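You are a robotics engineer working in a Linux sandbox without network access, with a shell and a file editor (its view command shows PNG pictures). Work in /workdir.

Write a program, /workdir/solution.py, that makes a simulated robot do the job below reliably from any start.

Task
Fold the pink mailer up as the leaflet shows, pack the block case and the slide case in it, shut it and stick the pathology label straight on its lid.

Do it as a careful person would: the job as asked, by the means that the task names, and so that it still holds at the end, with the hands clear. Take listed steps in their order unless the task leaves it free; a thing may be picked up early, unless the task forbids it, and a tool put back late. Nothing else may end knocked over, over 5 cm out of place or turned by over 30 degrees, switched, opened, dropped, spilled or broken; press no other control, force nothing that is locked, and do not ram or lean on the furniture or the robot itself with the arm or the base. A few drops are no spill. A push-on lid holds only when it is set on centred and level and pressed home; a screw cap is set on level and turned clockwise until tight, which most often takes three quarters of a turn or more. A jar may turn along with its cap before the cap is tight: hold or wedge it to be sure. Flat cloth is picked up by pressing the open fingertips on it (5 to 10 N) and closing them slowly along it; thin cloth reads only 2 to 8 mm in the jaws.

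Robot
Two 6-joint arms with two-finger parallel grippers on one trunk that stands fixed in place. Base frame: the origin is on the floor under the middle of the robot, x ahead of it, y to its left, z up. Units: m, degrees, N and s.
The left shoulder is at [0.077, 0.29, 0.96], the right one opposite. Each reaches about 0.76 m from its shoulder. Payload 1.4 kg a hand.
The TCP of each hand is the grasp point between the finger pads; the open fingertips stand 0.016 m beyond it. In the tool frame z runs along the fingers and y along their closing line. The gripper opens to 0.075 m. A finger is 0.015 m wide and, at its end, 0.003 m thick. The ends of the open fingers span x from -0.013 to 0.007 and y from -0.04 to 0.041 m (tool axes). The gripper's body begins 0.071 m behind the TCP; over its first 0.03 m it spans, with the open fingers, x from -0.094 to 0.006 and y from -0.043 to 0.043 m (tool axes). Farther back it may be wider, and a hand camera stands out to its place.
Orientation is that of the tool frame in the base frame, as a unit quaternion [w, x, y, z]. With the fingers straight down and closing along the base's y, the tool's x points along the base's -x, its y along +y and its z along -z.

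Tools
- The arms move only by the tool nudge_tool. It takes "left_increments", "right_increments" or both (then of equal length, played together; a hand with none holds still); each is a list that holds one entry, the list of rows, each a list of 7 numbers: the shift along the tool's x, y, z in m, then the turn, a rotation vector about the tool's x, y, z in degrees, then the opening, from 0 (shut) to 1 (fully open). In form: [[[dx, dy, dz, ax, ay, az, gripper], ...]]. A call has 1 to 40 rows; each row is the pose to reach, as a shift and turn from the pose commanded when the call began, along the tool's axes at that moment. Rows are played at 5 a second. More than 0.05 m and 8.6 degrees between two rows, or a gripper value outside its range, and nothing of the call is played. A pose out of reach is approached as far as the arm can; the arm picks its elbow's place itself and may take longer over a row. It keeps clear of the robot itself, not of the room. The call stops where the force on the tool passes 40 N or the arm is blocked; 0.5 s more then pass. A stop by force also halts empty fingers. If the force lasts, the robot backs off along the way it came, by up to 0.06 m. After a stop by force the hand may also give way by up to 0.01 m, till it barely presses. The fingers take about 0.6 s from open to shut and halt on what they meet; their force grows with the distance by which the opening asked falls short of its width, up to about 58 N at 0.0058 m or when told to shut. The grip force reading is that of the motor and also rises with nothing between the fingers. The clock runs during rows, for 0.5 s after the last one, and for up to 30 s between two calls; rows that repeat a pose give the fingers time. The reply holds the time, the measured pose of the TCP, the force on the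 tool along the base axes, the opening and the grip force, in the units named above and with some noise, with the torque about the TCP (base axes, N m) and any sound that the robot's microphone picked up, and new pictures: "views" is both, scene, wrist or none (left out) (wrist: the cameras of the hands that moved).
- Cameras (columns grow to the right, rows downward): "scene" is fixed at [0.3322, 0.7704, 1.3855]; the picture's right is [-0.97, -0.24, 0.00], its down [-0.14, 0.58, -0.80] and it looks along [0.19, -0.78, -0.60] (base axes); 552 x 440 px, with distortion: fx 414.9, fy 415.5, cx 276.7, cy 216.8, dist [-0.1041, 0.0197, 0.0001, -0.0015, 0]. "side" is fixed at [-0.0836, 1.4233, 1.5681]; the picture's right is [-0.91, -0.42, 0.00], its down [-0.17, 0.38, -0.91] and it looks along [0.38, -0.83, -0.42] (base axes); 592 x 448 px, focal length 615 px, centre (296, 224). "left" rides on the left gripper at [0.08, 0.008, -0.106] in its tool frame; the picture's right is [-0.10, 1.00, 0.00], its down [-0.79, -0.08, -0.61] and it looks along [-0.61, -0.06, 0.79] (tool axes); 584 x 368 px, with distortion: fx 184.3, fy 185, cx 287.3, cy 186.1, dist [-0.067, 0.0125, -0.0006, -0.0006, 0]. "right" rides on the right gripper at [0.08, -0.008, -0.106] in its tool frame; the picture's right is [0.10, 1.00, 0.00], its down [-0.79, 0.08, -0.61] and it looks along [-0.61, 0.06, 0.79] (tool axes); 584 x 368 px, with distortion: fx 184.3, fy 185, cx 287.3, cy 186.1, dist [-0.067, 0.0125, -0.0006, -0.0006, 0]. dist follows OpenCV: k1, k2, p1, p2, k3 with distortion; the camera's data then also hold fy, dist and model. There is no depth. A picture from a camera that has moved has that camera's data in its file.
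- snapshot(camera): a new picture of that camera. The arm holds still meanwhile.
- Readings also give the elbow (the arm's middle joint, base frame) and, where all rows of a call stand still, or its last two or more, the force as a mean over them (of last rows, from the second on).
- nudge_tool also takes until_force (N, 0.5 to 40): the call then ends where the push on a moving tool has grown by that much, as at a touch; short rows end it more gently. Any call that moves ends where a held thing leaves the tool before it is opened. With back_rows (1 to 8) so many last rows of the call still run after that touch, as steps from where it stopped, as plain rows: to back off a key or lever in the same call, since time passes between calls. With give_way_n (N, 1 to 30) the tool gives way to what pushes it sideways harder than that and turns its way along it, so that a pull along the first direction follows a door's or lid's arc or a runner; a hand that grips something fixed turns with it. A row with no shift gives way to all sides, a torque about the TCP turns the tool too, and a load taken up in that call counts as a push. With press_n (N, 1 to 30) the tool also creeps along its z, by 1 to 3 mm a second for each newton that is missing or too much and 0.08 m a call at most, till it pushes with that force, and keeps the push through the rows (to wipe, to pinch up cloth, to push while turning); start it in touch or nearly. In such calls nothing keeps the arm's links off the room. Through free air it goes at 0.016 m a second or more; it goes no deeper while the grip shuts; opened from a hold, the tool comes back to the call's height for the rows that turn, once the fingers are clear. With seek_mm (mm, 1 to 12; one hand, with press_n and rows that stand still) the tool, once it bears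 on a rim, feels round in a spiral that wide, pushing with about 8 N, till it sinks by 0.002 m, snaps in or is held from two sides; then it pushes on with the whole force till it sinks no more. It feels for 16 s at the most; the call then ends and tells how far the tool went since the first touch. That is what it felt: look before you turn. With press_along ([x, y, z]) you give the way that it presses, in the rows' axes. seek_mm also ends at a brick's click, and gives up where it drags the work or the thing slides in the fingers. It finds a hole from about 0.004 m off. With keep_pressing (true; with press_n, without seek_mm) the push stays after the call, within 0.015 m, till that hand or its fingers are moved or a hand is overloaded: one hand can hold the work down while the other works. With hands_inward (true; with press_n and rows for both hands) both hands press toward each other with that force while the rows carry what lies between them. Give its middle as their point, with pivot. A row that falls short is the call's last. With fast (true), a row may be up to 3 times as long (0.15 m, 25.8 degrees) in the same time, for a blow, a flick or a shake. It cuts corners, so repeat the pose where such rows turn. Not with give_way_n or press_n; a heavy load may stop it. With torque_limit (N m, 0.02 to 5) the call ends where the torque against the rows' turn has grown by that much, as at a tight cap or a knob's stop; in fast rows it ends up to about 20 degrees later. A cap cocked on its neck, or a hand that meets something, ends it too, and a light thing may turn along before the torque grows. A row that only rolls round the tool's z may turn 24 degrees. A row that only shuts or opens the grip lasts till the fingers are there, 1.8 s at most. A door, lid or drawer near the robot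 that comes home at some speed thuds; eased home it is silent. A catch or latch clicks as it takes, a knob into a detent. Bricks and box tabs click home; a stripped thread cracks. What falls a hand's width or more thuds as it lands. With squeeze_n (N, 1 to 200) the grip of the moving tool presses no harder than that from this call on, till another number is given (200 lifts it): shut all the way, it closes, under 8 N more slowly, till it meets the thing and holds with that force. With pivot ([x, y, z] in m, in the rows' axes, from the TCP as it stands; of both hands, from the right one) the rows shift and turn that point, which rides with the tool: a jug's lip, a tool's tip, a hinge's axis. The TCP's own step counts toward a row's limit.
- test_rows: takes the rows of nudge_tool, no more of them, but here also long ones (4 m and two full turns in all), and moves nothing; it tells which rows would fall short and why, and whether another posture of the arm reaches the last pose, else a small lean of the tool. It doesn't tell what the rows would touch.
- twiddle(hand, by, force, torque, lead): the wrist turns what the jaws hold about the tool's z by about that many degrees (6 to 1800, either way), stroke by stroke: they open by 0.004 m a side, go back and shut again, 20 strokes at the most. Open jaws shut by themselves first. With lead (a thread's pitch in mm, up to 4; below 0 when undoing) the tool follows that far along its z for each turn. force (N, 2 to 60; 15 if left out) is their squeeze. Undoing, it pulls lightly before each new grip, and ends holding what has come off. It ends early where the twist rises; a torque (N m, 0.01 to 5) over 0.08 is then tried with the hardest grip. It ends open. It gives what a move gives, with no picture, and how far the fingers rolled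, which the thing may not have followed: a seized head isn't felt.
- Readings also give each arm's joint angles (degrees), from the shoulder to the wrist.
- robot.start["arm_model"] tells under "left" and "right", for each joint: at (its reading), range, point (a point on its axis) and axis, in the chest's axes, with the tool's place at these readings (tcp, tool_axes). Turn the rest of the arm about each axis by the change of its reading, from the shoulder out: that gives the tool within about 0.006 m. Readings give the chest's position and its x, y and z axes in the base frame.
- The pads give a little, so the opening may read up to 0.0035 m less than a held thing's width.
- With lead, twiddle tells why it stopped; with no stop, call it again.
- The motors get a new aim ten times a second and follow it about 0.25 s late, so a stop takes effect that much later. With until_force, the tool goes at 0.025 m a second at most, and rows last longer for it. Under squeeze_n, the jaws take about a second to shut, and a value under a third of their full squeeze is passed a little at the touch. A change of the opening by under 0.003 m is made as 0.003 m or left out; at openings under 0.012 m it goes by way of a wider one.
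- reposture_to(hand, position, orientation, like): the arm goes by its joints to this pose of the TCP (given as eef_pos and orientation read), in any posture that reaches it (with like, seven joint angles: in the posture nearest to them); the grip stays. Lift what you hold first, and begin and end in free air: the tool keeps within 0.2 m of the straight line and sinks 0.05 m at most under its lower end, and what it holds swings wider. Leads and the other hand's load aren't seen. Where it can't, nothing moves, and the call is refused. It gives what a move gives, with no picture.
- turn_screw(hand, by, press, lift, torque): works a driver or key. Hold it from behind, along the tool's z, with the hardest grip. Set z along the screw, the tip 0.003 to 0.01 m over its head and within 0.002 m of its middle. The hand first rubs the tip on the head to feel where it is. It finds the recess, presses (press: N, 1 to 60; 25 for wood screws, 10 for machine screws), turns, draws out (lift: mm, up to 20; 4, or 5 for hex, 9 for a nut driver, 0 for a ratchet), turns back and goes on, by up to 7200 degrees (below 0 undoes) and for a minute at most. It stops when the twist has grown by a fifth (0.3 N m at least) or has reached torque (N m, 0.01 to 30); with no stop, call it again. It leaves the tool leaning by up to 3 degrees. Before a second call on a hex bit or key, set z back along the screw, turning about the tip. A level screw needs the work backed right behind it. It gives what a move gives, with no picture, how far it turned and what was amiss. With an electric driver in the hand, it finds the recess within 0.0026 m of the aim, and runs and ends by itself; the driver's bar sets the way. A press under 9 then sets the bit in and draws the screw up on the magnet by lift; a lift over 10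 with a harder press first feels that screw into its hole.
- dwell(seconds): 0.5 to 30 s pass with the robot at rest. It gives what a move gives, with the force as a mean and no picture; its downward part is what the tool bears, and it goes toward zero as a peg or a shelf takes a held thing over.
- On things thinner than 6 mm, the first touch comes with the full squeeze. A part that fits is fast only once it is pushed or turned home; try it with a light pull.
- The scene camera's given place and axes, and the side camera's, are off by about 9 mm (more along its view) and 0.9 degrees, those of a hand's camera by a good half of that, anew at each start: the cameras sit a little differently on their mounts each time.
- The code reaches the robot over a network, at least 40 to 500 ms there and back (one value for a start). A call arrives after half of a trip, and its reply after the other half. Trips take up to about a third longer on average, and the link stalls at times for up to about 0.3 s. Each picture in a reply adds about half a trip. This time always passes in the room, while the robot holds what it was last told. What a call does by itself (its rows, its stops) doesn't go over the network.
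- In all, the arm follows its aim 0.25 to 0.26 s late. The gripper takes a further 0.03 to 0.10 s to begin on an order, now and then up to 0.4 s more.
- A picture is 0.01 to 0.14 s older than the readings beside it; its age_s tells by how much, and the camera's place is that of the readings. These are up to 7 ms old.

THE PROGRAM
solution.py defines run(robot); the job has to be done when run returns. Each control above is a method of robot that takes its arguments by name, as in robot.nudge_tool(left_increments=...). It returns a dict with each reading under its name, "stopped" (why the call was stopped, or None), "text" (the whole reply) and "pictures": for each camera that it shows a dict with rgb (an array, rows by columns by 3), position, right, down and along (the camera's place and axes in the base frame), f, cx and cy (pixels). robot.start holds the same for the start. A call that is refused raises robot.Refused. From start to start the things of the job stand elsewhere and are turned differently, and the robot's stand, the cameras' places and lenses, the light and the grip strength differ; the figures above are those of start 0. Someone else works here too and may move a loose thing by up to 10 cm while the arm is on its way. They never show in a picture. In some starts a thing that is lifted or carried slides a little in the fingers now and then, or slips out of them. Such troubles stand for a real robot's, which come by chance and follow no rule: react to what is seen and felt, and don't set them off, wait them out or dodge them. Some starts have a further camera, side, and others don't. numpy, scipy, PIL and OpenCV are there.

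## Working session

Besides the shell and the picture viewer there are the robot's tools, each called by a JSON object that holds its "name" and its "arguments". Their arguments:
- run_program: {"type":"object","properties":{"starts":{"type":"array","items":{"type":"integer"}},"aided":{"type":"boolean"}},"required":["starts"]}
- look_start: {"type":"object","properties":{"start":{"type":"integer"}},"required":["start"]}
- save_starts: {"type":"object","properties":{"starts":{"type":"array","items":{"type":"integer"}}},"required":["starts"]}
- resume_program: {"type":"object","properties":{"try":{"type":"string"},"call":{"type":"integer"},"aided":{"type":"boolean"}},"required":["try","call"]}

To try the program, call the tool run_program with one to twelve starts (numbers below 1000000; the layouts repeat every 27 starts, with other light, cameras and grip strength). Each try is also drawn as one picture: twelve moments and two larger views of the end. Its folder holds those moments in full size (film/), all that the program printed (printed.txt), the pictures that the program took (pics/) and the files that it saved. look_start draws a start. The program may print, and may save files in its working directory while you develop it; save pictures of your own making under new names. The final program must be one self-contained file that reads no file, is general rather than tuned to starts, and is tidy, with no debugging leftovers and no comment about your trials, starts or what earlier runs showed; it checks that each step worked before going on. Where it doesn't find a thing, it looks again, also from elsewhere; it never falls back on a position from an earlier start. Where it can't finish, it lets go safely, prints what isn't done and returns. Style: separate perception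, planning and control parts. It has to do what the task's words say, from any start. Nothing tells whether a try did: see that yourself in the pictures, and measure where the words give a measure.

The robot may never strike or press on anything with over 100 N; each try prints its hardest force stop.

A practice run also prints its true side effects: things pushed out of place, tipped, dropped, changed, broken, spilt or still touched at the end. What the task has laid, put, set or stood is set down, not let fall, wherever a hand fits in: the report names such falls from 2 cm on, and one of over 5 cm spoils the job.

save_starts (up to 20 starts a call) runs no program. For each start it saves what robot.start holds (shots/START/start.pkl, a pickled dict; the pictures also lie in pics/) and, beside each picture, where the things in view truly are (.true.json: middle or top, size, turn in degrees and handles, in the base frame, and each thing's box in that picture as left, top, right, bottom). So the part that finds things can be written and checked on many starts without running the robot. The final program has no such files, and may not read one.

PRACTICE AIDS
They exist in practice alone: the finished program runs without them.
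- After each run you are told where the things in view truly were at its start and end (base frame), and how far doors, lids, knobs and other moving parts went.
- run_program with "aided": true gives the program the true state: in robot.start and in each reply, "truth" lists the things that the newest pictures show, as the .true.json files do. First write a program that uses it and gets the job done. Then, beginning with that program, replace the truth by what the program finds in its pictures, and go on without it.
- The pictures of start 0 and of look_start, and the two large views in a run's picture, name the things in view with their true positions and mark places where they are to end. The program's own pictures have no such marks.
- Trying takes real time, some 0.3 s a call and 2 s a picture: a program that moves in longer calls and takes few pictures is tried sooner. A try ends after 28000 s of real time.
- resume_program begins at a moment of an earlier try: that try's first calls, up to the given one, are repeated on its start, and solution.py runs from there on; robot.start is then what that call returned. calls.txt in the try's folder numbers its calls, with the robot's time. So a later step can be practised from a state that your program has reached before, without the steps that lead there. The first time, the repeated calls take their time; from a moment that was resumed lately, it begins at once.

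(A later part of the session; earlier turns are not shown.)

```bash
cd /workdir && cat src/a_geom.py src/b_kin.py
```

```text
"""Fold a mailer, pack two cases in it, shut it and label it.

Lengths are in mm and angles in degrees; metres occur only where the robot is spoken to.
The mailer's frame has x to its right, y toward its lid and z up from the table.
"""
from collections import namedtuple
from itertools import product

import cv2
import numpy as np
from scipy.ndimage import map_coordinates
from scipy.optimize import least_squares
from scipy.spatial import cKDTree
from scipy.spatial.transform import Rotation

# ----------------------------------------------------------------------------------------------
# Geometry
# ----------------------------------------------------------------------------------------------

X, Y, Z = np.eye(3)


class Failure(Exception):
    """A step could not be done."""


def sin(angle):
    return np.sin(np.radians(angle))


def cos(angle):
    return np.cos(np.radians(angle))


def unit(vector):
    return vector / np.maximum(np.linalg.norm(vector, axis=-1, keepdims=True), 1e-9)


def wrap(angle, period=360):
    return (angle + period / 2) % period - period / 2


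def turn(axis, angle):
    """Rotation matrix about a unit axis."""
    x, y, z = axis
    cross = np.array([[0, -z, y], [z, 0, -x], [-y, x, 0]])
    return np.eye(3) + sin(angle) * cross + (1 - cos(angle)) * cross @ cross


def pose(rotation=np.eye(3), position=(0, 0, 0)):
    matrix = np.eye(4)
    matrix[:3, :3], matrix[:3, 3] = rotation, position
    return matrix


def inverse(matrix):
    return pose(matrix[:3, :3].T, -matrix[:3, :3].T @ matrix[:3, 3])


def apply(matrix, points):
    return np.asarray(points, float) @ matrix[:3, :3].T + matrix[:3, 3]


def shifted(matrix, shift):
    return pose(matrix[:3, :3], matrix[:3, 3] + shift)


def to_twist(matrix):
    return np.r_[matrix[:3, 3], Rotation.from_matrix(matrix[:3, :3]).as_rotvec(degrees=True)]


def from_twist(twist):
    return pose(turn(unit(np.asarray(twist[3:], float)), np.linalg.norm(twist[3:])), twist[:3])


def blend(start, end, share):
    return start @ from_twist(to_twist(inverse(start) @ end) * share)


def apart(first, second):
    """Distance and angle between two poses."""
    twist = to_twist(inverse(first) @ second)
    return np.linalg.norm(twist[:3]), np.linalg.norm(twist[3:])


def flat_pose(x, y, yaw, z):
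    return pose(turn(Z, yaw), (x, y, z))


def yaw_of(matrix):
    return np.degrees(np.arctan2(matrix[1, 0], matrix[0, 0]))


def outline_distance(outline, points):
    """Distance in the plane from points to a polygon, negative inside it."""
    edges = np.roll(outline, -1, 0) - outline
    offsets = points[:, None] - outline
    along = np.clip((offsets * edges).sum(2) / (edges ** 2).sum(1), 0, 1)
    distance = np.linalg.norm(offsets - along[..., None] * edges, axis=2).min(1)
    spans = (offsets[..., 1] >= 0) != (offsets[..., 1] >= edges[:, 1])
    left = (edges[:, 0] * offsets[..., 1] > edges[:, 1] * offsets[..., 0]) == (edges[:, 1] > 0)
    return np.where((spans & left).sum(1) % 2, -distance, distance)


# ----------------------------------------------------------------------------------------------
# The mailer
# ----------------------------------------------------------------------------------------------

CARD = 3.0
HALF_CARD = CARD / 2
SIDES = {'right': 1, 'left': -1}
Panel = namedtuple('Panel', 'parent hinge outward outline')


def build_panels():
    """Every panel as it lies in the flat blank, parents first."""
    panels = {}

    def add(name, parent, hinge, outward, outline, flip=(1, 1)):
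        panels[name] = Panel(parent, np.r_[np.multiply(hinge, flip), HALF_CARD],
                             np.r_[np.multiply(outward, flip), 0], np.multiply(outline, flip) * 1.0)

    def both_halves(half):
        return half + [(-x, y) for x, y in reversed(half)]

    add('floor', None, (0, 0), (0, 1), both_halves([(83.3, -51.5), (83.3, 51.5)]))
    add('front', 'floor', (0, -51.5), (0, -1),
        both_halves([(80, -51.5), (80, -114.5), (10.5, -114.5), (8.5, -108.5), (3.5, -105)]))
    add('back', 'floor', (0, 51.5), (0, 1), both_halves([(80, 51.5), (80, 114.5)]))
    add('lid', 'back', (0, 114.5), (0, 1), both_halves([(72.3, 114.5), (72.3, 214)]))
    add('tuck', 'lid', (0, 214), (0, 1),
        both_halves([(68.3, 214), (68.3, 250), (66, 259), (58, 267.5), (48, 270.3)]))
    for side, sign in SIDES.items():
        for wall, flip in (('front', -1), ('back', 1)):
            add(f'{side} {wall} ear', wall, (80, 83), (1, 0),
                [(80, 54.5), (124, 54.5), (128.3, 58), (128.3, 95.5), (104, 111), (80, 111.5)],
                (sign, flip))
        add(f'{side} outer', 'floor', (83.3, 0), (1, 0),
            [(83.3, -52), (146.3, -52), (146.3, 52), (83.3, 52)], (sign, 1))
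        add(f'{side} top', f'{side} outer', (146.3, 0), (1, 0),
            [(146.3, -48.8), (153.1, -48.8), (153.1, 48.8), (146.3, 48.8)], (sign, 1))
        add(f'{side} inner', f'{side} top', (153.1, 0), (1, 0),
            [(153.1, -48.8), (215, -45.5), (215, 45.5), (153.1, 48.8)], (sign, 1))
        add(f'{side} wing', 'lid', (72.3, 170), (1, 0),
            [(72.3, 117), (80, 118.5), (92, 123.5), (103, 131), (116, 145), (126.5, 160),
             (126.5, 187.5), (72.3, 206.4)], (sign, 1))
    return panels


PANELS = build_panels()
CREASES = [name for name in PANELS if name != 'floor']


class Mailer:
    """Where the mailer stands and how far each crease is folded."""

    def __init__(self, place, angles=None):
        self.place = place
        self.angles = dict(angles or dict.fromkeys(CREASES, 0.0))

    def folded(self, angles):
        return Mailer(self.place, {**self.angles, **angles})

    def frames(self):
        """For each panel, the pose that takes it from the flat blank to the base frame."""
        frames = {'floor': self.place}
        for name in CREASES:
            parent, hinge, (x, y, _), _ = PANELS[name]
            rotation = turn((y, -x, 0), self.angles[name])
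            frames[name] = frames[parent] @ pose(rotation, hinge - rotation @ hinge)
        return frames

    def point(self, name, x, y, z=HALF_CARD):
        """A point given in the flat blank, where it now is."""
        return apply(self.frames()[name], (x, y, z))

    def distance(self, points, skip=()):
        """The least distance from some points to the card."""
        least = np.inf
        for name, frame in self.frames().items():
            if name in skip:
                continue
            outline = PANELS[name].outline
            local = apply(inverse(frame), points) - (0, 0, HALF_CARD)
            beside = np.maximum(outline.min(0) - local[:, :2], local[:, :2] - outline.max(0))
            local = local[np.maximum(beside.max(1), abs(local[:, 2])) < min(least, 40)]
            if len(local):
                beside = np.maximum(outline_distance(outline, local[:, :2]), 0)
                least = min(least, np.hypot(beside, local[:, 2]).min())
        return min(least - HALF_CARD, 40)


# ----------------------------------------------------------------------------------------------
# The arms
# ----------------------------------------------------------------------------------------------

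HANDS = ('left', 'right')
OTHER = {'left': 'right', 'right': 'left'}
DOWN = np.diag([-1.0, 1, -1])
JOINT_RANGE = np.array([[-148, 173], [-88, 118], [22, 175], [-88, 88], [2, 178], [-118, 118]])
JOINT_PLAY = np.array([0.37, 1.2, 0.8, 0.75, 0.68, 0.73])
JOINT_STIFFNESS = np.array([80, 80, 80, 10, 10, 10]) * 1000.0
TIP_STIFFNESS = 0.22
UPPER_ARM, FOREARM, WRIST_LINK = np.array([0, 0, 264]), np.array([245, 0, 60]), np.array([0, 0, -74])
WRIST_TO_TCP = np.array([44, 0, 166.4])
STROKE = 75.0
TIP, PAD = np.array([1.5, 0, 16]), np.array([0, 0, 9])
FINGER_Z = np.array([-60, -54, -48, -36, -24, -12, 0, 16])
FINGER_BACK = np.array([-94, -90, -74, -52, -40, -28, -16, -4])
FINGER_THICKNESS = np.array([25, 23, 21, 15, 11, 7, 4, 2.5])
FOREARM_SPHERES = np.linspace((-231, 0, 37), (17, 0, 0), 8)
WRIST_SPHERES = np.array([(68, 0, -11), (69, 0, 17), (30, 0, -9), (-5, 0, -1), (-41, 0, 7)])
HAND_SPHERES = np.array([(-3, 0, 25), (126, 0, 42), (125, 0, 62), (-45, 0, 114), (2, 0, 111), (49, 0, 108)])
RADII = np.array([47] * 8 + [31, 31, 27, 27, 27] + [30, 5, 5, 10, 10, 10])
TRUNK_BLOCKS = ((198, 285, 858), (80, 210, 1400))


def shoulder(hand):
    return np.array([60, -300 * SIDES[hand], 960])


def links(hand, joints):
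    """The elbow, the two wrist joints and the tool's rotation."""
    sign = -SIDES[hand]
    swing = turn(Z, -sign * joints[0])
    pitch = swing @ turn(Y, joints[1] + joints[2] + joints[3] - 180)
    elbow = shoulder(hand) + swing @ (20 * X + turn(Y, joints[1]) @ UPPER_ARM)
    wrist = elbow + swing @ turn(Y, joints[1] + joints[2] - 90) @ FOREARM
    rotation = pitch @ turn(X, sign * (joints[4] - 90)) @ turn(Z, sign * joints[5]) @ DOWN
    return elbow, wrist, wrist + pitch @ WRIST_LINK, rotation


def forward(hand, joints):
    _, _, wrist, rotation = links(hand, joints)
    return pose(rotation, wrist + rotation @ WRIST_TO_TCP)


def solve(hand, tool):
    """The joint angles for a pose of the tool, or None beyond the arm's length."""
    sign = -SIDES[hand]
    wrist = apply(tool, -WRIST_TO_TCP) - shoulder(hand)
    swing = np.degrees(np.arctan2(wrist[1], wrist[0]))
    back = turn(Z, -swing)
    rest = back @ tool[:3, :3] @ DOWN
    pitch, tilt, roll = np.degrees([np.arctan2(rest[0, 2], rest[2, 2]),
                                    -np.arcsin(np.clip(rest[1, 2], -1, 1)),
                                    np.arctan2(rest[1, 0], rest[1, 1])])
    x, _, z = back @ wrist - 20 * X - turn(Y, pitch) @ WRIST_LINK
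    upper, fore = np.linalg.norm(UPPER_ARM), np.linalg.norm(FOREARM)
    cosine = (x * x + z * z - upper ** 2 - fore ** 2) / (2 * upper * fore)
    if abs(cosine) > 1:
        return None
    bend = np.arccos(cosine)
    lift = np.degrees(np.arctan2(x, z) - np.arctan2(fore * np.sin(bend), upper + fore * cosine))
    elbow = np.degrees(bend + np.arctan2(FOREARM[2], FOREARM[0]))
    return np.array([-sign * swing, lift, elbow, pitch + 180 - lift - elbow,
                     90 + sign * tilt, sign * roll])


def joint_room(hand, tool):
    """How many degrees the joint nearest to its limit has left."""
    joints = solve(hand, tool)
    if joints is None:
        return -90.0
    return min((joints - JOINT_RANGE[:, 0]).min(), (JOINT_RANGE[:, 1] - joints).min())


def tip_jacobian(hand, joints):
    """The fingertips' shift for each radian of each joint."""
    tip = apply(forward(hand, joints), TIP)
    steps = [apply(forward(hand, joints + 0.01 * row), TIP) - tip for row in np.eye(6)]
    return np.array(steps).T / np.radians(0.01)


def finger_cloud():
    points = []
    for z in np.arange(16, -60, -5.0):
        back, thickness = np.interp(z, FINGER_Z, FINGER_BACK), np.interp(z, FINGER_Z, FINGER_THICKNESS)
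        for x in np.linspace(back, 7, int((7 - back) / 7) + 2):
            points += [(x, 0, z), (x, thickness, z)]
    return np.array(points)


def body_cloud():
    palm = [(x, y, z) for x in np.linspace(-95, 8, 12) for y in np.linspace(-44, 44, 10)
            for z in (-60, -74, -88, -101) if z == -60 or abs(y) == 44 or x in (-95, 8)]
    wrist = [(-44 + 32 * cos(a), 32 * sin(a), z) for a in range(0, 360, 30) for z in range(-110, -200, -14)]
    camera = [(x, y, z) for x in (68, 81, 94) for y in (-22, -8, 8, 22) for z in (-92, -110, -128)]
    stalk = [(x, 0, -125) for x in range(-10, 68, 10)]
    return np.array(palm + wrist + camera + stalk, float)


FINGER_CLOUD, BODY_CLOUD = finger_cloud(), body_cloud()


def hand_cloud(gap):
    """Points on the hand's surface in the tool frame, with the jaws that far apart."""
    finger = FINGER_CLOUD + (0, gap / 2, 0)
    return np.vstack([finger, finger * (1, -1, 1), BODY_CLOUD])


def arm_spheres(hand, tool):
    """Centres of the spheres by which the robot keeps its forearm, wrist and hand clear."""
    joints = solve(hand, tool)
    _, pitch, yaw, rotation = links(hand, joints)
    swing = turn(Z, SIDES[hand] * joints[0])
    forearm = pose(swing @ turn(Y, joints[1] + joints[2] - 90), pitch)
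    wrist = pose(swing @ turn(Y, joints[1:4].sum() - 180), yaw)
    return np.vstack([apply(forearm, FOREARM_SPHERES), apply(wrist, WRIST_SPHERES),
                      apply(pose(rotation, yaw), HAND_SPHERES)])


def arms_apart(tools):
    """The room left before the robot would hold one arm off the other."""
    left, right = (arm_spheres(hand, tools[hand]) for hand in HANDS)
    return (np.linalg.norm(left[:, None] - right, axis=2) - RADII[:, None] - RADII).min()


def off_trunk(hand, tool):
    """The room left before the robot would hold an arm off its trunk."""
    centres = arm_spheres(hand, tool)[len(FOREARM_SPHERES):]
    x, y, z = centres.T
    return min((np.linalg.norm(np.maximum([x - front, abs(y) - half_width, z - top], 0), axis=0)
                - RADII[len(FOREARM_SPHERES):]).min() for front, half_width, top in TRUNK_BLOCKS)


def yielding(hand, joints, force):
    """How far the joints give way when the fingertips exert a force."""
    return np.degrees(tip_jacobian(hand, joints).T @ force / JOINT_STIFFNESS)
```

```bash
cd /workdir && cat src/c_ctl.py src/e_plan.py
```

```text
# ----------------------------------------------------------------------------------------------
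# Control
# ----------------------------------------------------------------------------------------------

# A place on a path: the tool's true pose, the gap of the jaws, the force that the tips are to
# exert, and the mm per row or the number of rows in which to get there. None keeps what was.
Way = namedtuple('Way', 'tool gap force step rows', defaults=(None, None, None, 20.0, None))
NO_FORCE = np.zeros(3)


def read_tool(reply, hand):
    w, x, y, z = reply[f'{hand}_orientation']
    return pose(Rotation.from_quat([x, y, z, w]).as_matrix(), np.multiply(reply[f'{hand}_eef_pos'], 1000))


class Arm:
    """One arm's readings, its last orders and what is known of its errors."""

    def __init__(self, hand, reply):
        self.hand = hand
        self.offsets = np.zeros(6)
        self.read(reply)
        self.restart(read_tool(reply, hand))
        self.gap = self.width

    def read(self, reply):
        self.joints = solve(self.hand, read_tool(reply, self.hand))
        self.width = reply[f'{self.hand}_grip_width'] * 1000

    def restart(self, command):
        self.command, self.goal, self.force, self.lead = command, self.tool, NO_FORCE, np.zeros(6)

    @property
    def tool(self):
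        return forward(self.hand, self.joints + self.offsets)

    def expand(self, ways):
        """One (tool, gap, force) for each row."""
        rows, (tool, gap, force) = [], (self.goal, self.gap, self.force)
        for way in ways:
            end = [old if new is None else new for old, new in zip((tool, gap, force), way)]
            distance, angle = apart(tool, end[0])
            count = way.rows or max(1, int(np.ceil(max(distance / way.step, angle / 7))))
            for share in np.arange(1, count + 1) / count:
                rows.append((blend(tool, end[0], share), gap + (end[1] - gap) * share,
                             force + (end[2] - force) * share))
            tool, gap, force = end
        return rows

    def commands(self, rows):
        """The poses to order so that the soft, sticking joints follow the rows."""
        if self.force.any():
            joints, lead = solve(self.hand, self.goal) - self.offsets, self.lead
        else:
            joints = self.joints
            lead = np.clip(solve(self.hand, self.command) - joints, -JOINT_PLAY, JOINT_PLAY)
        commands = []
        for tool, gap, force in rows:
            if joint_room(self.hand, tool) < -6:
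                raise Failure(f'a pose is out of the {self.hand} arm\'s reach')
            true = solve(self.hand, tool)
            lead = np.clip(lead + 10 * (true - self.offsets - joints), -JOINT_PLAY, JOINT_PLAY)
            joints = true - self.offsets
            aim = joints + lead
            if force.any():
                aim = aim + yielding(self.hand, true, force)
            commands.append((forward(self.hand, np.clip(aim, *(JOINT_RANGE + (0.5, -0.5)).T)), gap))
        (self.goal, self.gap, self.force), self.lead = rows[-1], lead
        return commands


class Arms(dict):
    """Moves both arms along paths."""

    def __init__(self, robot):
        super().__init__({hand: Arm(hand, robot.start) for hand in HANDS})
        self.robot = robot
        self.heard = ''

    def take(self, reply):
        for arm in self.values():
            arm.read(reply)
        self.heard += reply['text']
        return reply

    def move(self, hold=1, options=None, **paths):
        plans = {hand: self[hand].expand(ways) for hand, ways in paths.items()}
        count = max(map(len, plans.values())) + hold
        plans = {hand: self[hand].commands(rows + rows[-1:] * (count - len(rows)))
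                 for hand, rows in plans.items()}
        rows = {hand: [] for hand in plans}
        last = {hand: self[hand].command for hand in plans}
        for index in range(count):
            steps = [apart(last[hand], plans[hand][index][0]) for hand in plans]
            parts = int(max(max(distance / 48, angle / 8.4) for distance, angle in steps)) + 1
            for hand in plans:
                tool, gap = plans[hand][index]
                rows[hand] += [(blend(last[hand], tool, (part + 1) / parts), gap) for part in range(parts)]
                last[hand] = tool
        for first in range(0, len(rows[hand]), 40):
            self.play({hand: rows[hand][first:first + 40] for hand in rows}, options or {})

    def play(self, rows, options):
        increments = {}
        for hand, poses in rows.items():
            start = inverse(self[hand].command)
            increments[f'{hand}_increments'] = [[
                [*map(float, to_twist(start @ tool) / (1000, 1000, 1000, 1, 1, 1)),
                 float(np.clip(gap / STROKE, 0, 1))] for tool, gap in poses]]
            self[hand].command = poses[-1][0]
        reply = self.take(self.robot.nudge_tool(**increments, **options))
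        if reply['stopped'] or 'out of reach' in reply['text']:
            for hand in rows:
                self[hand].restart(read_tool(reply, hand))
            raise Failure(f'a move was cut short: {reply["stopped"] or "out of reach"}')

    def settle(self, *hands, within=1.0):
        """Repeat the goal until the readings agree with it."""
        for _ in range(3):
            off = [hand for hand in hands if
                   np.linalg.norm(apply(self[hand].tool, TIP) - apply(self[hand].goal, TIP)) > within]
            if not off:
                break
            self.move(**{hand: [Way()] for hand in off})

    def wait(self, seconds):
        self.take(self.robot.dwell(seconds=seconds))


# ----------------------------------------------------------------------------------------------
# Planning
# ----------------------------------------------------------------------------------------------

UPRIGHT = np.array([[0, -1, 0], [-1, 0, 0], [0, 0, -1.0]])
PARK = {hand: pose(DOWN, (310, -340 * SIDES[hand], 930)) for hand in HANDS}
FLAT_HELD = ('floor', 'left outer', 'right outer')
SHANK = np.tile(FINGER_CLOUD[:, 2] < 2, 2)
LIFT_TILT = 12
LIFT_GAP = 42.0
CREASE_MOMENT = 1.45

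# A moment of some work: the hand's place, the mailer's shape and the panels that are touched.
Scene = namedtuple('Scene', 'way mailer touched')


def aim(back=0.0, right=0.0, spin=0.0):
    """A tool rotation in the mailer's frame: fingers down and closing along x, then spun about
    the vertical, then pointed toward the lid and toward the right by so many degrees."""
    return turn(Y, -right) @ turn(X, back) @ turn(Z, spin) @ UPRIGHT


def reaching(rotation, point, with_point=TIP):
    """The tool's pose that brings a point of the tool to a point in space."""
    return pose(rotation, point - rotation @ with_point)


def backed_off(tool, distance):
    return shifted(tool, -distance * tool[:3, 2])


def finger_point(rotation, facing, gap, depth=0.0):
    """The point of the tool, so far up the fingers, that meets a flap first when moved a given way.

    With open jaws it lies on the trailing finger's pad, with shut jaws on the leading side."""
    z = TIP[2] - depth
    back, thickness = np.interp(z, FINGER_Z, FINGER_BACK), np.interp(z, FINGER_Z, FINGER_THICKNESS)
    along, across = facing @ rotation[:, :2]
    y = -np.sign(across) * gap / 2 if gap else np.clip(20 * across, -thickness, thickness)
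    return np.array([np.clip(TIP[0] + 40 * along, back, 7), y, z])


def crease_moment(name):
    """The moment in N mm that it takes to fold a crease."""
    _, _, (x, y, _), outline = PANELS[name]
    return CREASE_MOMENT * np.ptp(outline @ (y, -x))


def rest_angle(angle):
    """Where a crease comes to rest after a short fold to an angle."""
    return 0.55 * (angle - 11)


class Swing:
    """The way of a finger that folds a flap about its crease from behind."""

    def __init__(self, mailer, name, spot, rotation, gap=0.0, anchor=None):
        parent, hinge, outward, _ = PANELS[name]
        frame = mailer.frames()[parent]
        self.mailer, self.name, self.gap = mailer, name, gap
        self.rotation = mailer.place[:3, :3] @ rotation
        self.outward, self.up = frame[:3, :3] @ outward, frame[:3, 2]
        self.length = (np.r_[spot, 0] - hinge) @ outward
        self.foot = apply(frame, (*spot, 0)) - self.length * self.outward
        self.moment = crease_moment(name)
        line = outward if anchor is None else np.r_[np.subtract(spot, anchor), 0]
        self.skew = frame[:3, :3] @ (line / (line @ outward) - outward)

    def tool(self, out, up, depth=0.0, facing=None):
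        point = finger_point(self.rotation, -self.outward if facing is None else facing, self.gap, depth)
        return reaching(self.rotation, self.foot + out * self.outward + up * self.up, point)

    def tip(self, tool):
        """How far out from the crease, and how high, the fingertip stands."""
        offset = apply(tool, finger_point(self.rotation, -self.outward, self.gap)) - self.foot
        return offset @ self.outward, offset @ self.up

    def way(self, angle, radius=None, depth=0.0, inward=0.0, load=1.0, step=7.0):
        """The finger, so far up from its tip, behind the flap: folding it and pushing toward the crease."""
        radius = radius or self.length
        along = cos(angle) * self.outward + sin(angle) * self.up
        across = cos(angle) * self.up - sin(angle) * self.outward
        tool = self.tool(radius * cos(angle) + HALF_CARD * sin(angle),
                         HALF_CARD + radius * sin(angle) - HALF_CARD * cos(angle),
                         depth, None if self.gap else across)
        return Way(tool, self.gap, load * self.moment / radius * across - inward * (along + self.skew), step)

    def rolling(self, angle, depth, **options):
        """Like way, but so that nothing slides: the flap's edge rests so far up the finger
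        until the flap has passed the finger's slope, and from there on the tip pushes."""
        slope = np.degrees(np.arctan2(-self.rotation[:, 2] @ self.up, -self.rotation[:, 2] @ self.outward))
        if angle < slope:
            return self.way(angle, depth=depth, inward=2 * (1 - angle / slope), **options)
        return self.way(angle, self.length - depth, **options)

    def scene(self, way, angle):
        return Scene(way, self.mailer.folded({self.name: angle}), (self.name,))


class Stance:
    """A hand's pose, with what is needed to judge the room around it."""

    def __init__(self, hand, tool, gap=0.0, force=NO_FORCE):
        self.hand, self.tool, self.gap, self.force = hand, tool, gap, force
        self.joint_room = joint_room(hand, tool)
        if self.joint_room < -6:
            return
        joints = solve(hand, tool)
        self.command = forward(hand, joints + yielding(hand, joints, force)) if force.any() else tool
        self.joint_room = min(self.joint_room, joint_room(hand, self.command))
        self.cloud = apply(tool, hand_cloud(gap))
        self.centres = arm_spheres(hand, tool)[:13]

    def room_beside(self, other):
        if min(self.joint_room, other.joint_room) < -6:
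            return -50.0
        room = arms_apart({self.hand: self.command, other.hand: other.command}) - 36
        if apart(self.tool, other.tool)[0] > 450:
            return room
        for first, second in ((self, other), (other, self)):
            tree = cKDTree(first.cloud)
            room = min(room, (tree.query(second.centres)[0] - RADII[:13]).min())
        return min(room, tree.query(self.cloud, distance_upper_bound=60)[0].min() - 8, 50)


class Planner:
    """Judges poses and finds ways through free air."""

    def __init__(self, arms):
        self.arms = arms
        self.obstacles = []

    def stance(self, hand):
        arm = self.arms[hand]
        return Stance(hand, arm.goal, arm.gap, arm.force)

    def room(self, stance, mailer, other=None, touching=None):
        """The least room around a hand, in mm. The fingers may touch the panels named."""
        if stance.joint_room < -6:
            return stance.joint_room - 20
        cloud, fingers = stance.cloud, 2 * len(FINGER_CLOUD)
        rooms = [3 * stance.joint_room, off_trunk(stance.hand, stance.command),
                 mailer.distance(stance.centres[-7:]) - 20]
        if touching is None:
            rooms += [cloud[:, 2].min() - mailer.place[2, 3], mailer.distance(cloud)]
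        else:
            rooms += [cloud[fingers:, 2].min() - mailer.place[2, 3], mailer.distance(cloud[fingers:]),
                      2 * mailer.distance(cloud[:fingers][SHANK], touching) + 3]
        for place, half_size in self.obstacles:
            rooms.append((abs(apply(inverse(place), cloud)) - half_size).max(1).min())
        rooms.append(stance.room_beside(other or self.stance(OTHER[stance.hand])))
        self.why = np.round(rooms)
        return min(rooms)

    def choose(self, options, trial, enough=14):
        """The first option with room enough in all that trial yields for it, else the roomiest."""
        best = (-np.inf, None)
        for option in options:
            least = np.inf
            for index, room in enumerate(trial(*option)):
                if room < least: why = index, self.why
                least = min(least, room)
                if least <= best[0]:
                    break
            else:
                best = (least, option, why)
            if best[0] >= enough:
                break
        print('   choose %.0f' % best[0], [o for o in best[1] if not hasattr(o, 'tool')], best[2])
        if best[0] < 0:
            raise Failure('there is no room for the hands')
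        return best[1]

    def joint_line(self, hand, start, end):
        first, last = solve(hand, start), solve(hand, end)
        count = int(max(apart(start, end)[0] / 35, abs(last - first).max() / 6.5)) + 1
        return [forward(hand, first + (last - first) * (step + 1) / count) for step in range(count)]

    def route(self, hand, goal, gap, mailer):
        """Ways from where the hand is to a goal, around whatever stands between."""
        arm = self.arms[hand]
        if joint_room(hand, goal) < -6:
            raise Failure(f'a place is out of the {hand} arm\'s reach')
        wide = max(gap, arm.gap)

        def raised(tool, rise):
            for back in (0, 30, 60, 100):
                above = shifted(tool, rise * Z + back * unit((shoulder(hand) - tool[:3, 3]) * (1, 1, 0)))
                if joint_room(hand, above) > 0:
                    return [above]
            return []

        detours = [[]] + [raised(arm.goal, first) + middle + raised(goal, second)
                          for middle in ([], [PARK[hand]])
                          for first, second in ((40, 40), (0, 90), (90, 0), (90, 90), (160, 160))]
        other = self.stance(OTHER[hand])

        def room_at(tool):
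            return self.room(Stance(hand, tool, wide), mailer, other)

        enough = min(14, room_at(arm.goal) - 1, room_at(goal) - 1)
        best = (-np.inf, None)
        for detour in detours:
            stops = [arm.goal, *detour, goal]
            tools = [tool for a, b in zip(stops, stops[1:]) for tool in self.joint_line(hand, a, b)]
            room = min(map(room_at, tools))
            if room > best[0]:
                best = (room, tools)
            if room >= enough:
                break
        if best[0] < min(enough, 2):
            raise Failure(f'no free way for the {hand} hand')
        return [Way(tool, gap, NO_FORCE, rows=1) for tool in best[1]]
```

```bash
cd /workdir && cat src/f_job.py src/h.py dev/m1.py; cat mk; cat dev/fake.py
```

```text
# ----------------------------------------------------------------------------------------------
# The job
# ----------------------------------------------------------------------------------------------


class Job:
    def __init__(self, robot):
        self.arms = Arms(robot)
        self.planner = Planner(self.arms)
        self.mailer = None

    def assume(self, **angles):
        if 'FAKE' in globals(): self.arms.robot.angles.update({k.replace('_',' '):v for k,v in angles.items()}); self.look()

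    def look(self):
        self.mailer = self.arms.robot.mailer()

    def turned(self, rotation):
        return self.mailer.place[:3, :3] @ rotation

    def travel(self, hand, goal, gap, then=()):
        self.arms.move(**{hand: self.planner.route(hand, goal, gap, self.mailer) + [*then]})

    def park(self, hand):
        self.travel(hand, PARK[hand], self.arms[hand].gap)

    def hold_down(self, hand, spots, force, works):
        """Press the mailer on the table with shut fingers, clear of the work of the other hand.

        works gives the scenes of that work for each of its options. Returns one that leaves room."""
        stances = {option: [Stance(OTHER[hand], *scene.way[:3]) for scene in scenes]
                   for option, scenes in works.items()}

        def pressing(spot, back, inward, spin):
            rotation = self.turned(aim(back, -SIDES[hand] * inward, SIDES[hand] * spin))
            return Stance(hand, reaching(rotation, apply(self.mailer.place, (*spot, CARD))), 0.0, -force * Z)

        def trial(option, *posture):
            holder = pressing(*posture)
            for worker, (_, mailer, touched) in zip(stances[option], works[option]):
                yield self.planner.room(worker, mailer, holder, touched)
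                yield self.planner.room(holder, mailer, worker, FLAT_HELD)

        option, *posture = self.planner.choose(
            product(works, spots, (0, 15, -15), (30, 42, 18, 52), (0, 45, 90)), trial)
        holder, arm = pressing(*posture), self.arms[hand]
        if arm.force.any():
            if max(apart(arm.goal, holder.tool)) < 8:
                self.arms.move(**{hand: [Way(force=holder.force, rows=2)]})
                return option
            self.let_up(hand)
        self.travel(hand, shifted(holder.tool, 18 * Z), 0.0,
                    then=[Way(holder.tool, step=7), Way(force=holder.force, rows=3)])
        return option

    def let_up(self, hand):
        self.arms.move(hold=0, **{hand: [Way(force=NO_FORCE, rows=2), Way(shifted(self.arms[hand].goal, 25 * Z))]})

    def slide(self, target, spots, force=4.0):
        """Drag the flat blank under the shut fingers of both hands."""
        start = self.mailer.place

        def tools(share):
            place = blend(start, target, share)
            return {hand: reaching(turn(Z, -90) @ aim(20, -SIDES[hand] * 20), apply(place, (*spots[hand], CARD)))
                    for hand in HANDS}

        for hand, tool in tools(0).items():
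            self.travel(hand, shifted(tool, 25 * Z), 0.0)
        self.arms.move(**{hand: [Way(tool, step=7), Way(force=-force * Z, rows=2)] for hand, tool in tools(0).items()})
        show(self, 'pressed', *HANDS)
        count = int(max(apart(tools(0)[hand], tools(1)[hand])[0] for hand in HANDS) / 8) + 2
        paths = {hand: [] for hand in HANDS}
        for step in range(count):
            before, after = tools(step / count), tools((step + 1) / count)
            for hand in HANDS:
                drag = 0.6 * unit(after[hand][:3, 3] - before[hand][:3, 3])
                paths[hand].append(Way(after[hand], force=force * (drag - Z), rows=1))
        self.arms.move(**paths)
        show(self, 'slid', *HANDS)
        self.arms.move(**{hand: [Way(self.arms[hand].tool, force=-force * Z, rows=1), Way(force=NO_FORCE, rows=2),
                                 Way(shifted(self.arms[hand].tool, 30 * Z))] for hand in HANDS})

    def catch(self, hand, swing, push, angle):
        """Take a flat flap's edge on a finger's pad, from the table, and bend the flap up."""
        arm, length, line = self.arms[hand], swing.length, swing.outward + swing.skew
        self.travel(hand, swing.tool(length + 6, 18), swing.gap, then=[
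            Way(swing.tool(length + 6, 5), step=8), Way(swing.tool(length + 6, 0), force=-3 * Z, rows=3)])
        table = swing.tip(arm.tool)[1]
        swing.foot = swing.foot + table * Z
        self.arms.move(**{hand: [Way(swing.tool(length, 0), force=-3 * Z - 2 * line, rows=3),
                                 Way(force=-3 * Z - push * line, rows=3)]})
        edge = swing.tip(arm.tool)[0]
        self.arms.move(**{hand: [swing.way(1, inward=push, load=0.3)._replace(rows=3),
                                 swing.way(6, inward=push)._replace(rows=3), swing.way(22, inward=push, step=4),
                                 swing.way((22 + angle) / 2, inward=push), swing.way(angle, inward=push)]})
        out, up = swing.tip(arm.tool)
        print('   catch', swing.name, 'table %.1f edge %.1f r %.1f a %.1f' % (table, edge - length, np.hypot(out, up) - length, np.degrees(np.arctan2(up, out))))
        rest = rest_angle(angle)
        return [swing.way((angle + rest) / 2, inward=push / 2, load=0.5), swing.way(rest, load=0),
                Way(swing.tool(length + 6, length * sin(rest) + 2), step=9)]

    def take_deeper(self, swing, angle, depth):
        """Ways from beside a flap that has sprung back to behind it, so far up the finger."""
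        rest = rest_angle(angle)
        behind = swing.rolling(rest, depth, load=0.3)
        return [Way(shifted(behind.tool, 9 * swing.outward), step=9), behind, swing.rolling(rest + 18, depth)]

    def rise(self, hand, ways, height=30):
        """Play some ways and leave upward."""
        last = ways[-1].tool if ways else self.arms[hand].goal
        self.arms.move(hold=0, **{hand: [*ways, Way(shifted(last, height * Z), force=NO_FORCE)]})

    def pinch_way(self, mailer, name, spot, rotation, force=NO_FORCE, step=8):
        return Way(reaching(self.turned(rotation), mailer.point(name, *spot), PAD), 0.0, force, step)

    def raise_front(self, hand='left'):
        """Bend a front ear up so that a finger gets under it, raise the front wall there, and
        straighten the ear again, since it would jam on the side wall."""
        sign, name = SIDES[hand], f'{hand} front ear'
        ear = Swing(self.mailer, name, (128.3 * sign, -76), aim(0, -sign * LIFT_TILT), LIFT_GAP, (-25 * sign, -40))
        wall = Swing(self.mailer, 'front', (103 * sign, -111.5), aim(15, 0, 90 * sign), 70.0, (60 * sign, 22))
        pinches = [self.pinch_way(self.mailer.folded({'front': 88, name: angle}), name, (107 * sign, -101),
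                                  aim(0, 0, sign * (90 + angle))) for angle in (10, -28)]
        self.hold_down(OTHER[hand], [(-25 * sign, 24)], 30, {None: [
            ear.scene(ear.way(0, inward=6), 0), wall.scene(wall.way(0, inward=6), 0), wall.scene(wall.rolling(80, 16), 80)]})
        self.rise(hand, self.catch(hand, ear, 6, 44), 25)
        peek(self, hand); show(self, 'ear', hand)
        ways = self.catch(hand, wall, 5.5, 56)
        self.arms.move(**{hand: [*ways, *self.take_deeper(wall, 56, 16), wall.rolling(62, 16), wall.rolling(80, 16),
                                 pinches[0]._replace(gap=8.0, force=self.turned(3 * Y), rows=6)]})
        peek(self, hand); show(self, 'around', hand)
        self.arms.move(**{hand: [Way(gap=0.0, force=NO_FORCE, rows=2), Way(rows=1), pinches[1]]})
        peek(self, hand); show(self, 'rolled', hand)
        self.rise(hand, [Way(shifted(pinches[1].tool, self.turned(-15 * Y)), 45.0, rows=3)], 40)
        peek(self, hand); show(self, 'free', hand)

    def bend(self, hand, way_at, angle, end, stride=28):
        """Follow a fold's arc, pushing the harder the more the finger lags. Returns the angle reached.

        way_at gives the way for an angle and a multiple of the fold's expected force."""
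        arm, load = self.arms[hand], 1.1
        for _ in range(int((end - angle) / stride) + 3):
            target = min(angle + stride, end)
            self.arms.move(hold=0, **{hand: [way_at((angle + target) / 2, load), way_at(target, load)]})
            before, after = (apply(way_at(target + step, 1).tool, TIP) for step in (-2, 0))
            lag = (after - apply(arm.tool, TIP)) @ unit(after - before)
            angle = target - 2 * lag / np.linalg.norm(after - before)
            load = np.clip(load + 0.8 * TIP_STIFFNESS * lag / np.linalg.norm(way_at(target, 1).force), 0.4, 2.8)
            print('   bend %.0f: %.0f load %.1f' % (target, angle, load), end=''); show(self, '', hand)
            if angle > end - 4:
                break
        return angle

    def push_over(self, hand, swings, spots, depth, angle, seconds, force=30):
        """Fold a raised flap so far beyond square that it springs back to about square."""
        start = self.mailer.angles[swings[0].name]
        swing = self.hold_down(OTHER[hand], spots, force, {swing: [
            swing.scene(swing.rolling(a, depth), a) for a in (angle, 100, start)] for swing in swings})
        behind = shifted(swing.rolling(start, depth).tool, 12 * swing.outward)
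        self.travel(hand, backed_off(behind, depth + 15), 0.0, then=[
            Way(behind, step=10), swing.rolling(start, depth, load=0.3), swing.rolling(start + 15, depth)])
        self.bend(hand, lambda a, load: swing.rolling(a, depth, load=load), start + 15, angle)
        peek(self, hand); show(self, 'folded', *HANDS)
        self.arms.wait(seconds)
        back = [swing.rolling(a, depth, step=10, load=load) for a, load in ((135, 0.6), (105, 0.2), (76, 0))]
        self.arms.move(**{hand: back + [Way(backed_off(back[-1].tool, 35))]})
        peek(self, hand); show(self, 'released', hand)

    def set_front(self, hand='left'):
        sign = SIDES[hand]
        swings = [Swing(self.mailer, 'front', (60 * sign, -114.5), aim(back, -10 * sign, 90 * sign)) for back in (15, 5)]
        self.push_over(hand, swings, [(-25 * sign, 24)], 15, 150, 6)

    def set_front_ear(self, hand):
        """Push an ear of the standing front wall round, far enough for it to stay square."""
        sign, name = SIDES[hand], f'{hand} front ear'
        swing = Swing(self.mailer, name, (118 * sign, -102), aim(0, -8 * sign))

        def way(angle, load=1.0):
            return swing.way(angle, depth=12, load=load, step=10)

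        start = self.mailer.angles[name] - 22
        self.hold_down(OTHER[hand], [(-25 * sign, 24), (-50 * sign, 24)], 16, {None: [swing.scene(way(a), a) for a in (0, 90, 165)]})
        self.travel(hand, shifted(way(start).tool, 32 * Z), 0.0, then=[
            way(start, 0), *map(way, np.linspace(start + 25, 110, 5))])
        self.bend(hand, way, 110, 166)
        peek(self, hand); show(self, 'folded', hand)
        self.arms.wait(3)
        self.rise(hand, [way(140, 0.5), way(110, 0), way(82, 0)])
        peek(self, hand); show(self, 'free', hand)

    def start_back_ear(self, hand):
        sign = SIDES[hand]
        swing = Swing(self.mailer, f'{hand} back ear', (128.3 * sign, 76), aim(0, -sign * LIFT_TILT), LIFT_GAP, (-25 * sign, 40))
        self.hold_down(OTHER[hand], [(-25 * sign, 24), (-50 * sign, 24)], 24, {None: [swing.scene(swing.way(0, inward=6), 0)]})
        self.rise(hand, self.catch(hand, swing, 6, 52), 20)
        peek(self, hand); show(self, 'free', hand)

    def set_back_ear(self, hand):
        """Fold an ear of the lying back wall over, far enough for it to stay square."""
        sign = SIDES[hand]
        swings = [Swing(self.mailer, f'{hand} back ear', (128.3 * sign, 80), aim(back, -sign * 15)) for back in (15, 30)]
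        self.push_over(hand, swings, [(-25 * sign, 24), (-50 * sign, 24)], 13, 166, 3, 20)

    def start_side(self, hand):
        """Bend a side wall up from the table, far enough for a finger to get behind it later."""
        sign = SIDES[hand]
        swing = Swing(self.mailer, f'{hand} outer', (215 * sign, -25), aim(0, -sign * LIFT_TILT), LIFT_GAP, (-25 * sign, 10))
        self.hold_down(OTHER[hand], [(-25 * sign, 24), (-50 * sign, 24)], 20, {None: [swing.scene(swing.way(0, inward=5), 0)]})
        self.rise(hand, self.catch(hand, swing, 4.5, 44))
        peek(self, hand); show(self, 'free', hand)
# ---------------- development harness ----------------
import pickle, os, copy, signal
def _alarm(*a): raise SystemExit('WATCHDOG')
signal.signal(signal.SIGALRM,_alarm); signal.alarm(240)
np.set_printoptions(precision=1, suppress=True, linewidth=170)
TRUTH_NAME={n:'pink mailer '+{'front':'front wall','back':'back wall','tuck':'tuck flap'}.get(n,n.replace('outer','outer wall').replace('inner','inner wall').replace(' top',' wall top').replace(' wing',' lid wing')) for n in CREASES}
SHORT={n:{'front':'F','back':'B','lid':'Lid','tuck':'Tk'}.get(n,''.join(w[0] for w in n.split()).upper()) for n in CREASES}
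OFF20={'left':[-0.26,0.24,0.19,-0.66,-0.73,-3.51],'right':[-0.32,0.16,0.36,-0.32,-0.59,-1.27]}
class Spy:
    def __init__(s,robot,n=0):
        s.r=robot; s.start=robot.start; s.Refused=robot.Refused; s.n=n; s.truth={}; s.angles=dict.fromkeys(CREASES,0.); s.fresh=set(); s.time=0; s.note(robot.start); s.pics=[]
    def note(s,r):
        s.time=r.get('time',s.time)
        if 'left_ft_force' in r: s.last=r
        if r.get('truth'):
            s.fresh=set()
            for t in r['truth']: s.truth[t['name']]=t
            for n in CREASES:
                for t in r['truth']:
                    if t['name']==TRUTH_NAME[n]: s.angles[n]=t['now']; s.fresh.add(n)
    def __getattr__(s,name):
        f=getattr(s.r,name)
        def call(**k):
            signal.alarm(900); r=f(**k); s.n+=1; s.note(r); signal.alarm(240)
            if s.n>1500: raise SystemExit('TOO MANY CALLS')
            if name!='test_rows':
                for l in r['text'].split('\n'):
                    if l and name!='snapshot' and not l.startswith(('left_','right_','chest','time','left joints','right joints','truth')): print('   >>',s.n,l[:160])
            return r
        return call
    def mailer(s):
        t=s.truth['pink mailer']; B=flat_pose(t['centre'][0]*1e3,t['centre'][1]*1e3,t['yaw'],740)
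        return Mailer(B,s.angles)
    def text(s):
        t=s.truth.get('pink mailer')
        if not t: return ''
        return 'M(%.0f %.0f %.0f|%g t%g) '%(*np.multiply(t['centre'],1e3)-(0,0,740),t['yaw'],t['tilt'])+' '.join('%s=%.0f%s'%(SHORT[n],a,'' if n in s.fresh else '?') for n,a in s.angles.items() if abs(a)>1.5)
def show(job,tag,*hands):
    s=job.arms.robot; Bi=inverse(job.mailer.place); f=lambda v:'['+' '.join('%.1f'%x for x in v)+']'; o=[]
    for h in hands:
        a=job.arms[h]; p=apply(Bi@a.tool,TIP)
        o.append('%s%s e%s F%s w%.1f'%(h[0].upper(),f(p),f(p-apply(Bi@a.goal,TIP)),f(Bi[:3,:3]@s.last[h+'_ft_force']),a.width))
    print(s.n,'%.0fs'%s.time,tag,*o,s.text(),flush=True)
def plain(v): return {"__m":1,"place":v.place,"angles":v.angles} if isinstance(v,Mailer) else v
def unplain(v): return Mailer(v["place"],v["angles"]) if isinstance(v,dict) and "__m" in v else v
def checkpoint(job,name):
    s=job.arms.robot; own=lambda o:{k:plain(v) for k,v in o.__dict__.items() if k not in('arms','eyes','robot','planner')}
    pickle.dump(dict(n=s.n,arms={h:job.arms[h].__dict__ for h in HANDS},job=own(job),planner=own(job.planner),angles=s.angles,truth=s.truth,eyes=own(job.eyes) if hasattr(job,'eyes') else {}),open(f'ck_{name}.pkl','wb'))
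    print(f'== checkpoint {name} call {s.n} {s.time:.0f}s',s.text(),flush=True)
def restore(job,path):
    d=pickle.load(open('/workdir/runs/'+path+'.pkl','rb')); s=job.arms.robot
    s.n=d['n']; s.angles=d['angles']; s.truth=d['truth']
    for o,k in((job,'job'),(job.planner,'planner'),(getattr(job,'eyes',None),'eyes')):
        if o is not None: o.__dict__.update({a:unplain(b) for a,b in d[k].items()})
    for h in HANDS:
        job.arms[h].__dict__.update(d['arms'][h])
        if 'FAKE' in globals(): FAKE.cmd[h]=job.arms[h].command; FAKE.nudge_tool(**{h+'_increments':[[[0]*6+[job.arms[h].gap/75]]]})
    if 'FAKE' not in globals(): s.note(s.start)

def peek(job,*cams):
    for c in cams or ('scene',): job.arms.robot.snapshot(camera=c)
    job.look()
def run(robot):
    job=Job(Spy(robot)); restore(job,'019_start20/ck_slid')
    job.raise_front(); job.assume(front=45); checkpoint(job,'raised')
    job.set_front(); job.assume(front=87); checkpoint(job,'front')
    for hand in HANDS:
        if hand=='right': job.let_up('right'); job.park('left')
        job.set_front_ear(hand); job.assume(**{hand+' front ear':90}); job.start_back_ear(hand); job.assume(**{hand+' back ear':22}); job.set_back_ear(hand); job.assume(**{hand+' back ear':90}); job.start_side(hand); job.assume(**{hand+' outer':18}); checkpoint(job,hand)
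#!/bin/bash
# ./mk main.py : builds solution.py from the modules, the harness and a main
cd /workdir; cat src/[a-g]_*.py src/h.py $1 > solution.py; python3 -m py_compile solution.py
# kinematic stand-in for the robot: runs solution.py offline to catch planning errors.  fake.py START [ckpt]
import sys,pickle,json,os,numpy as np
from scipy.spatial.transform import Rotation as R_
os.makedirs('/tmp/fake',exist_ok=True); os.chdir('/tmp/fake')
G={'__name__':'sol'}; exec(compile(open(os.environ.get('SOL','/workdir/solution.py')).read(),'solution.py','exec'),G)
class Fake:
    class Refused(Exception): pass
    def __init__(s,n):
        s.start=pickle.load(open(f'/workdir/shots/{n}/start.pkl','rb')); s.r={k:v for k,v in s.start.items() if k!='pictures'}
        s.start['truth']=json.load(open(f'/workdir/shots/{n}/pics/000_scene.true.json'))['things']; s.r['truth']=[]
        s.cmd={h:G['read_tool'](s.start,h) for h in('left','right')}; s.r['text']=''; s.r['stopped']=None
    def nudge_tool(s,**k):
        n=max(len(v[0]) for a,v in k.items() if 'incre' in a); worst=1e9
        for i in range(n):
            T={h:s.cmd[h]@G['from_twist'](np.array(k[h+'_increments'][0][i][:6])*[1e3,1e3,1e3,1,1,1]) if h+'_increments' in k else s.cmd[h] for h in s.cmd}
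            worst=min(worst,G['arms_apart'](T))
        if worst<float(os.environ.get('AP',5)): print('   !! arms apart %.0f'%worst)
        for h in s.cmd:
            if h+'_increments' in k:
                rows=np.array(k[h+'_increments'][0]); assert len(rows)<=40
                s.cmd[h]=M=s.cmd[h]@G['from_twist'](rows[-1,:6]*[1e3,1e3,1e3,1,1,1])
                arm=ARMS.get(h)
                if arm is not None: M=G['forward'](h,G['solve'](h,arm.goal)-arm.offsets)
                if 1: x,y,z,w=R_.from_matrix(M[:3,:3]).as_quat()
                s.r[h+'_eef_pos']=M[:3,3]/1e3; s.r[h+'_orientation']=[w,x,y,z]; s.r[h+'_grip_width']=max(rows[-1,6]*.075,.002)
        s.r['time']+=len(rows)*.2+.7; return dict(s.r)
    def test_rows(s,**k): return dict(text='')
    def dwell(s,seconds): s.r['time']+=seconds; return dict(s.r)
    def snapshot(s,camera): return dict(text='',stopped=None,pictures={camera:s.start['pictures'].get(camera)})
ARMS={}; init=G['Arm'].__init__
def _init(a,hand,*r): init(a,hand,*r); ARMS[hand]=a
G['Arm'].__init__=_init
f=Fake(int(sys.argv[1]))
if len(sys.argv)>2:
    import __main__; __main__.Arm=G['Arm']
G['FAKE']=f; G['run'](f)
```

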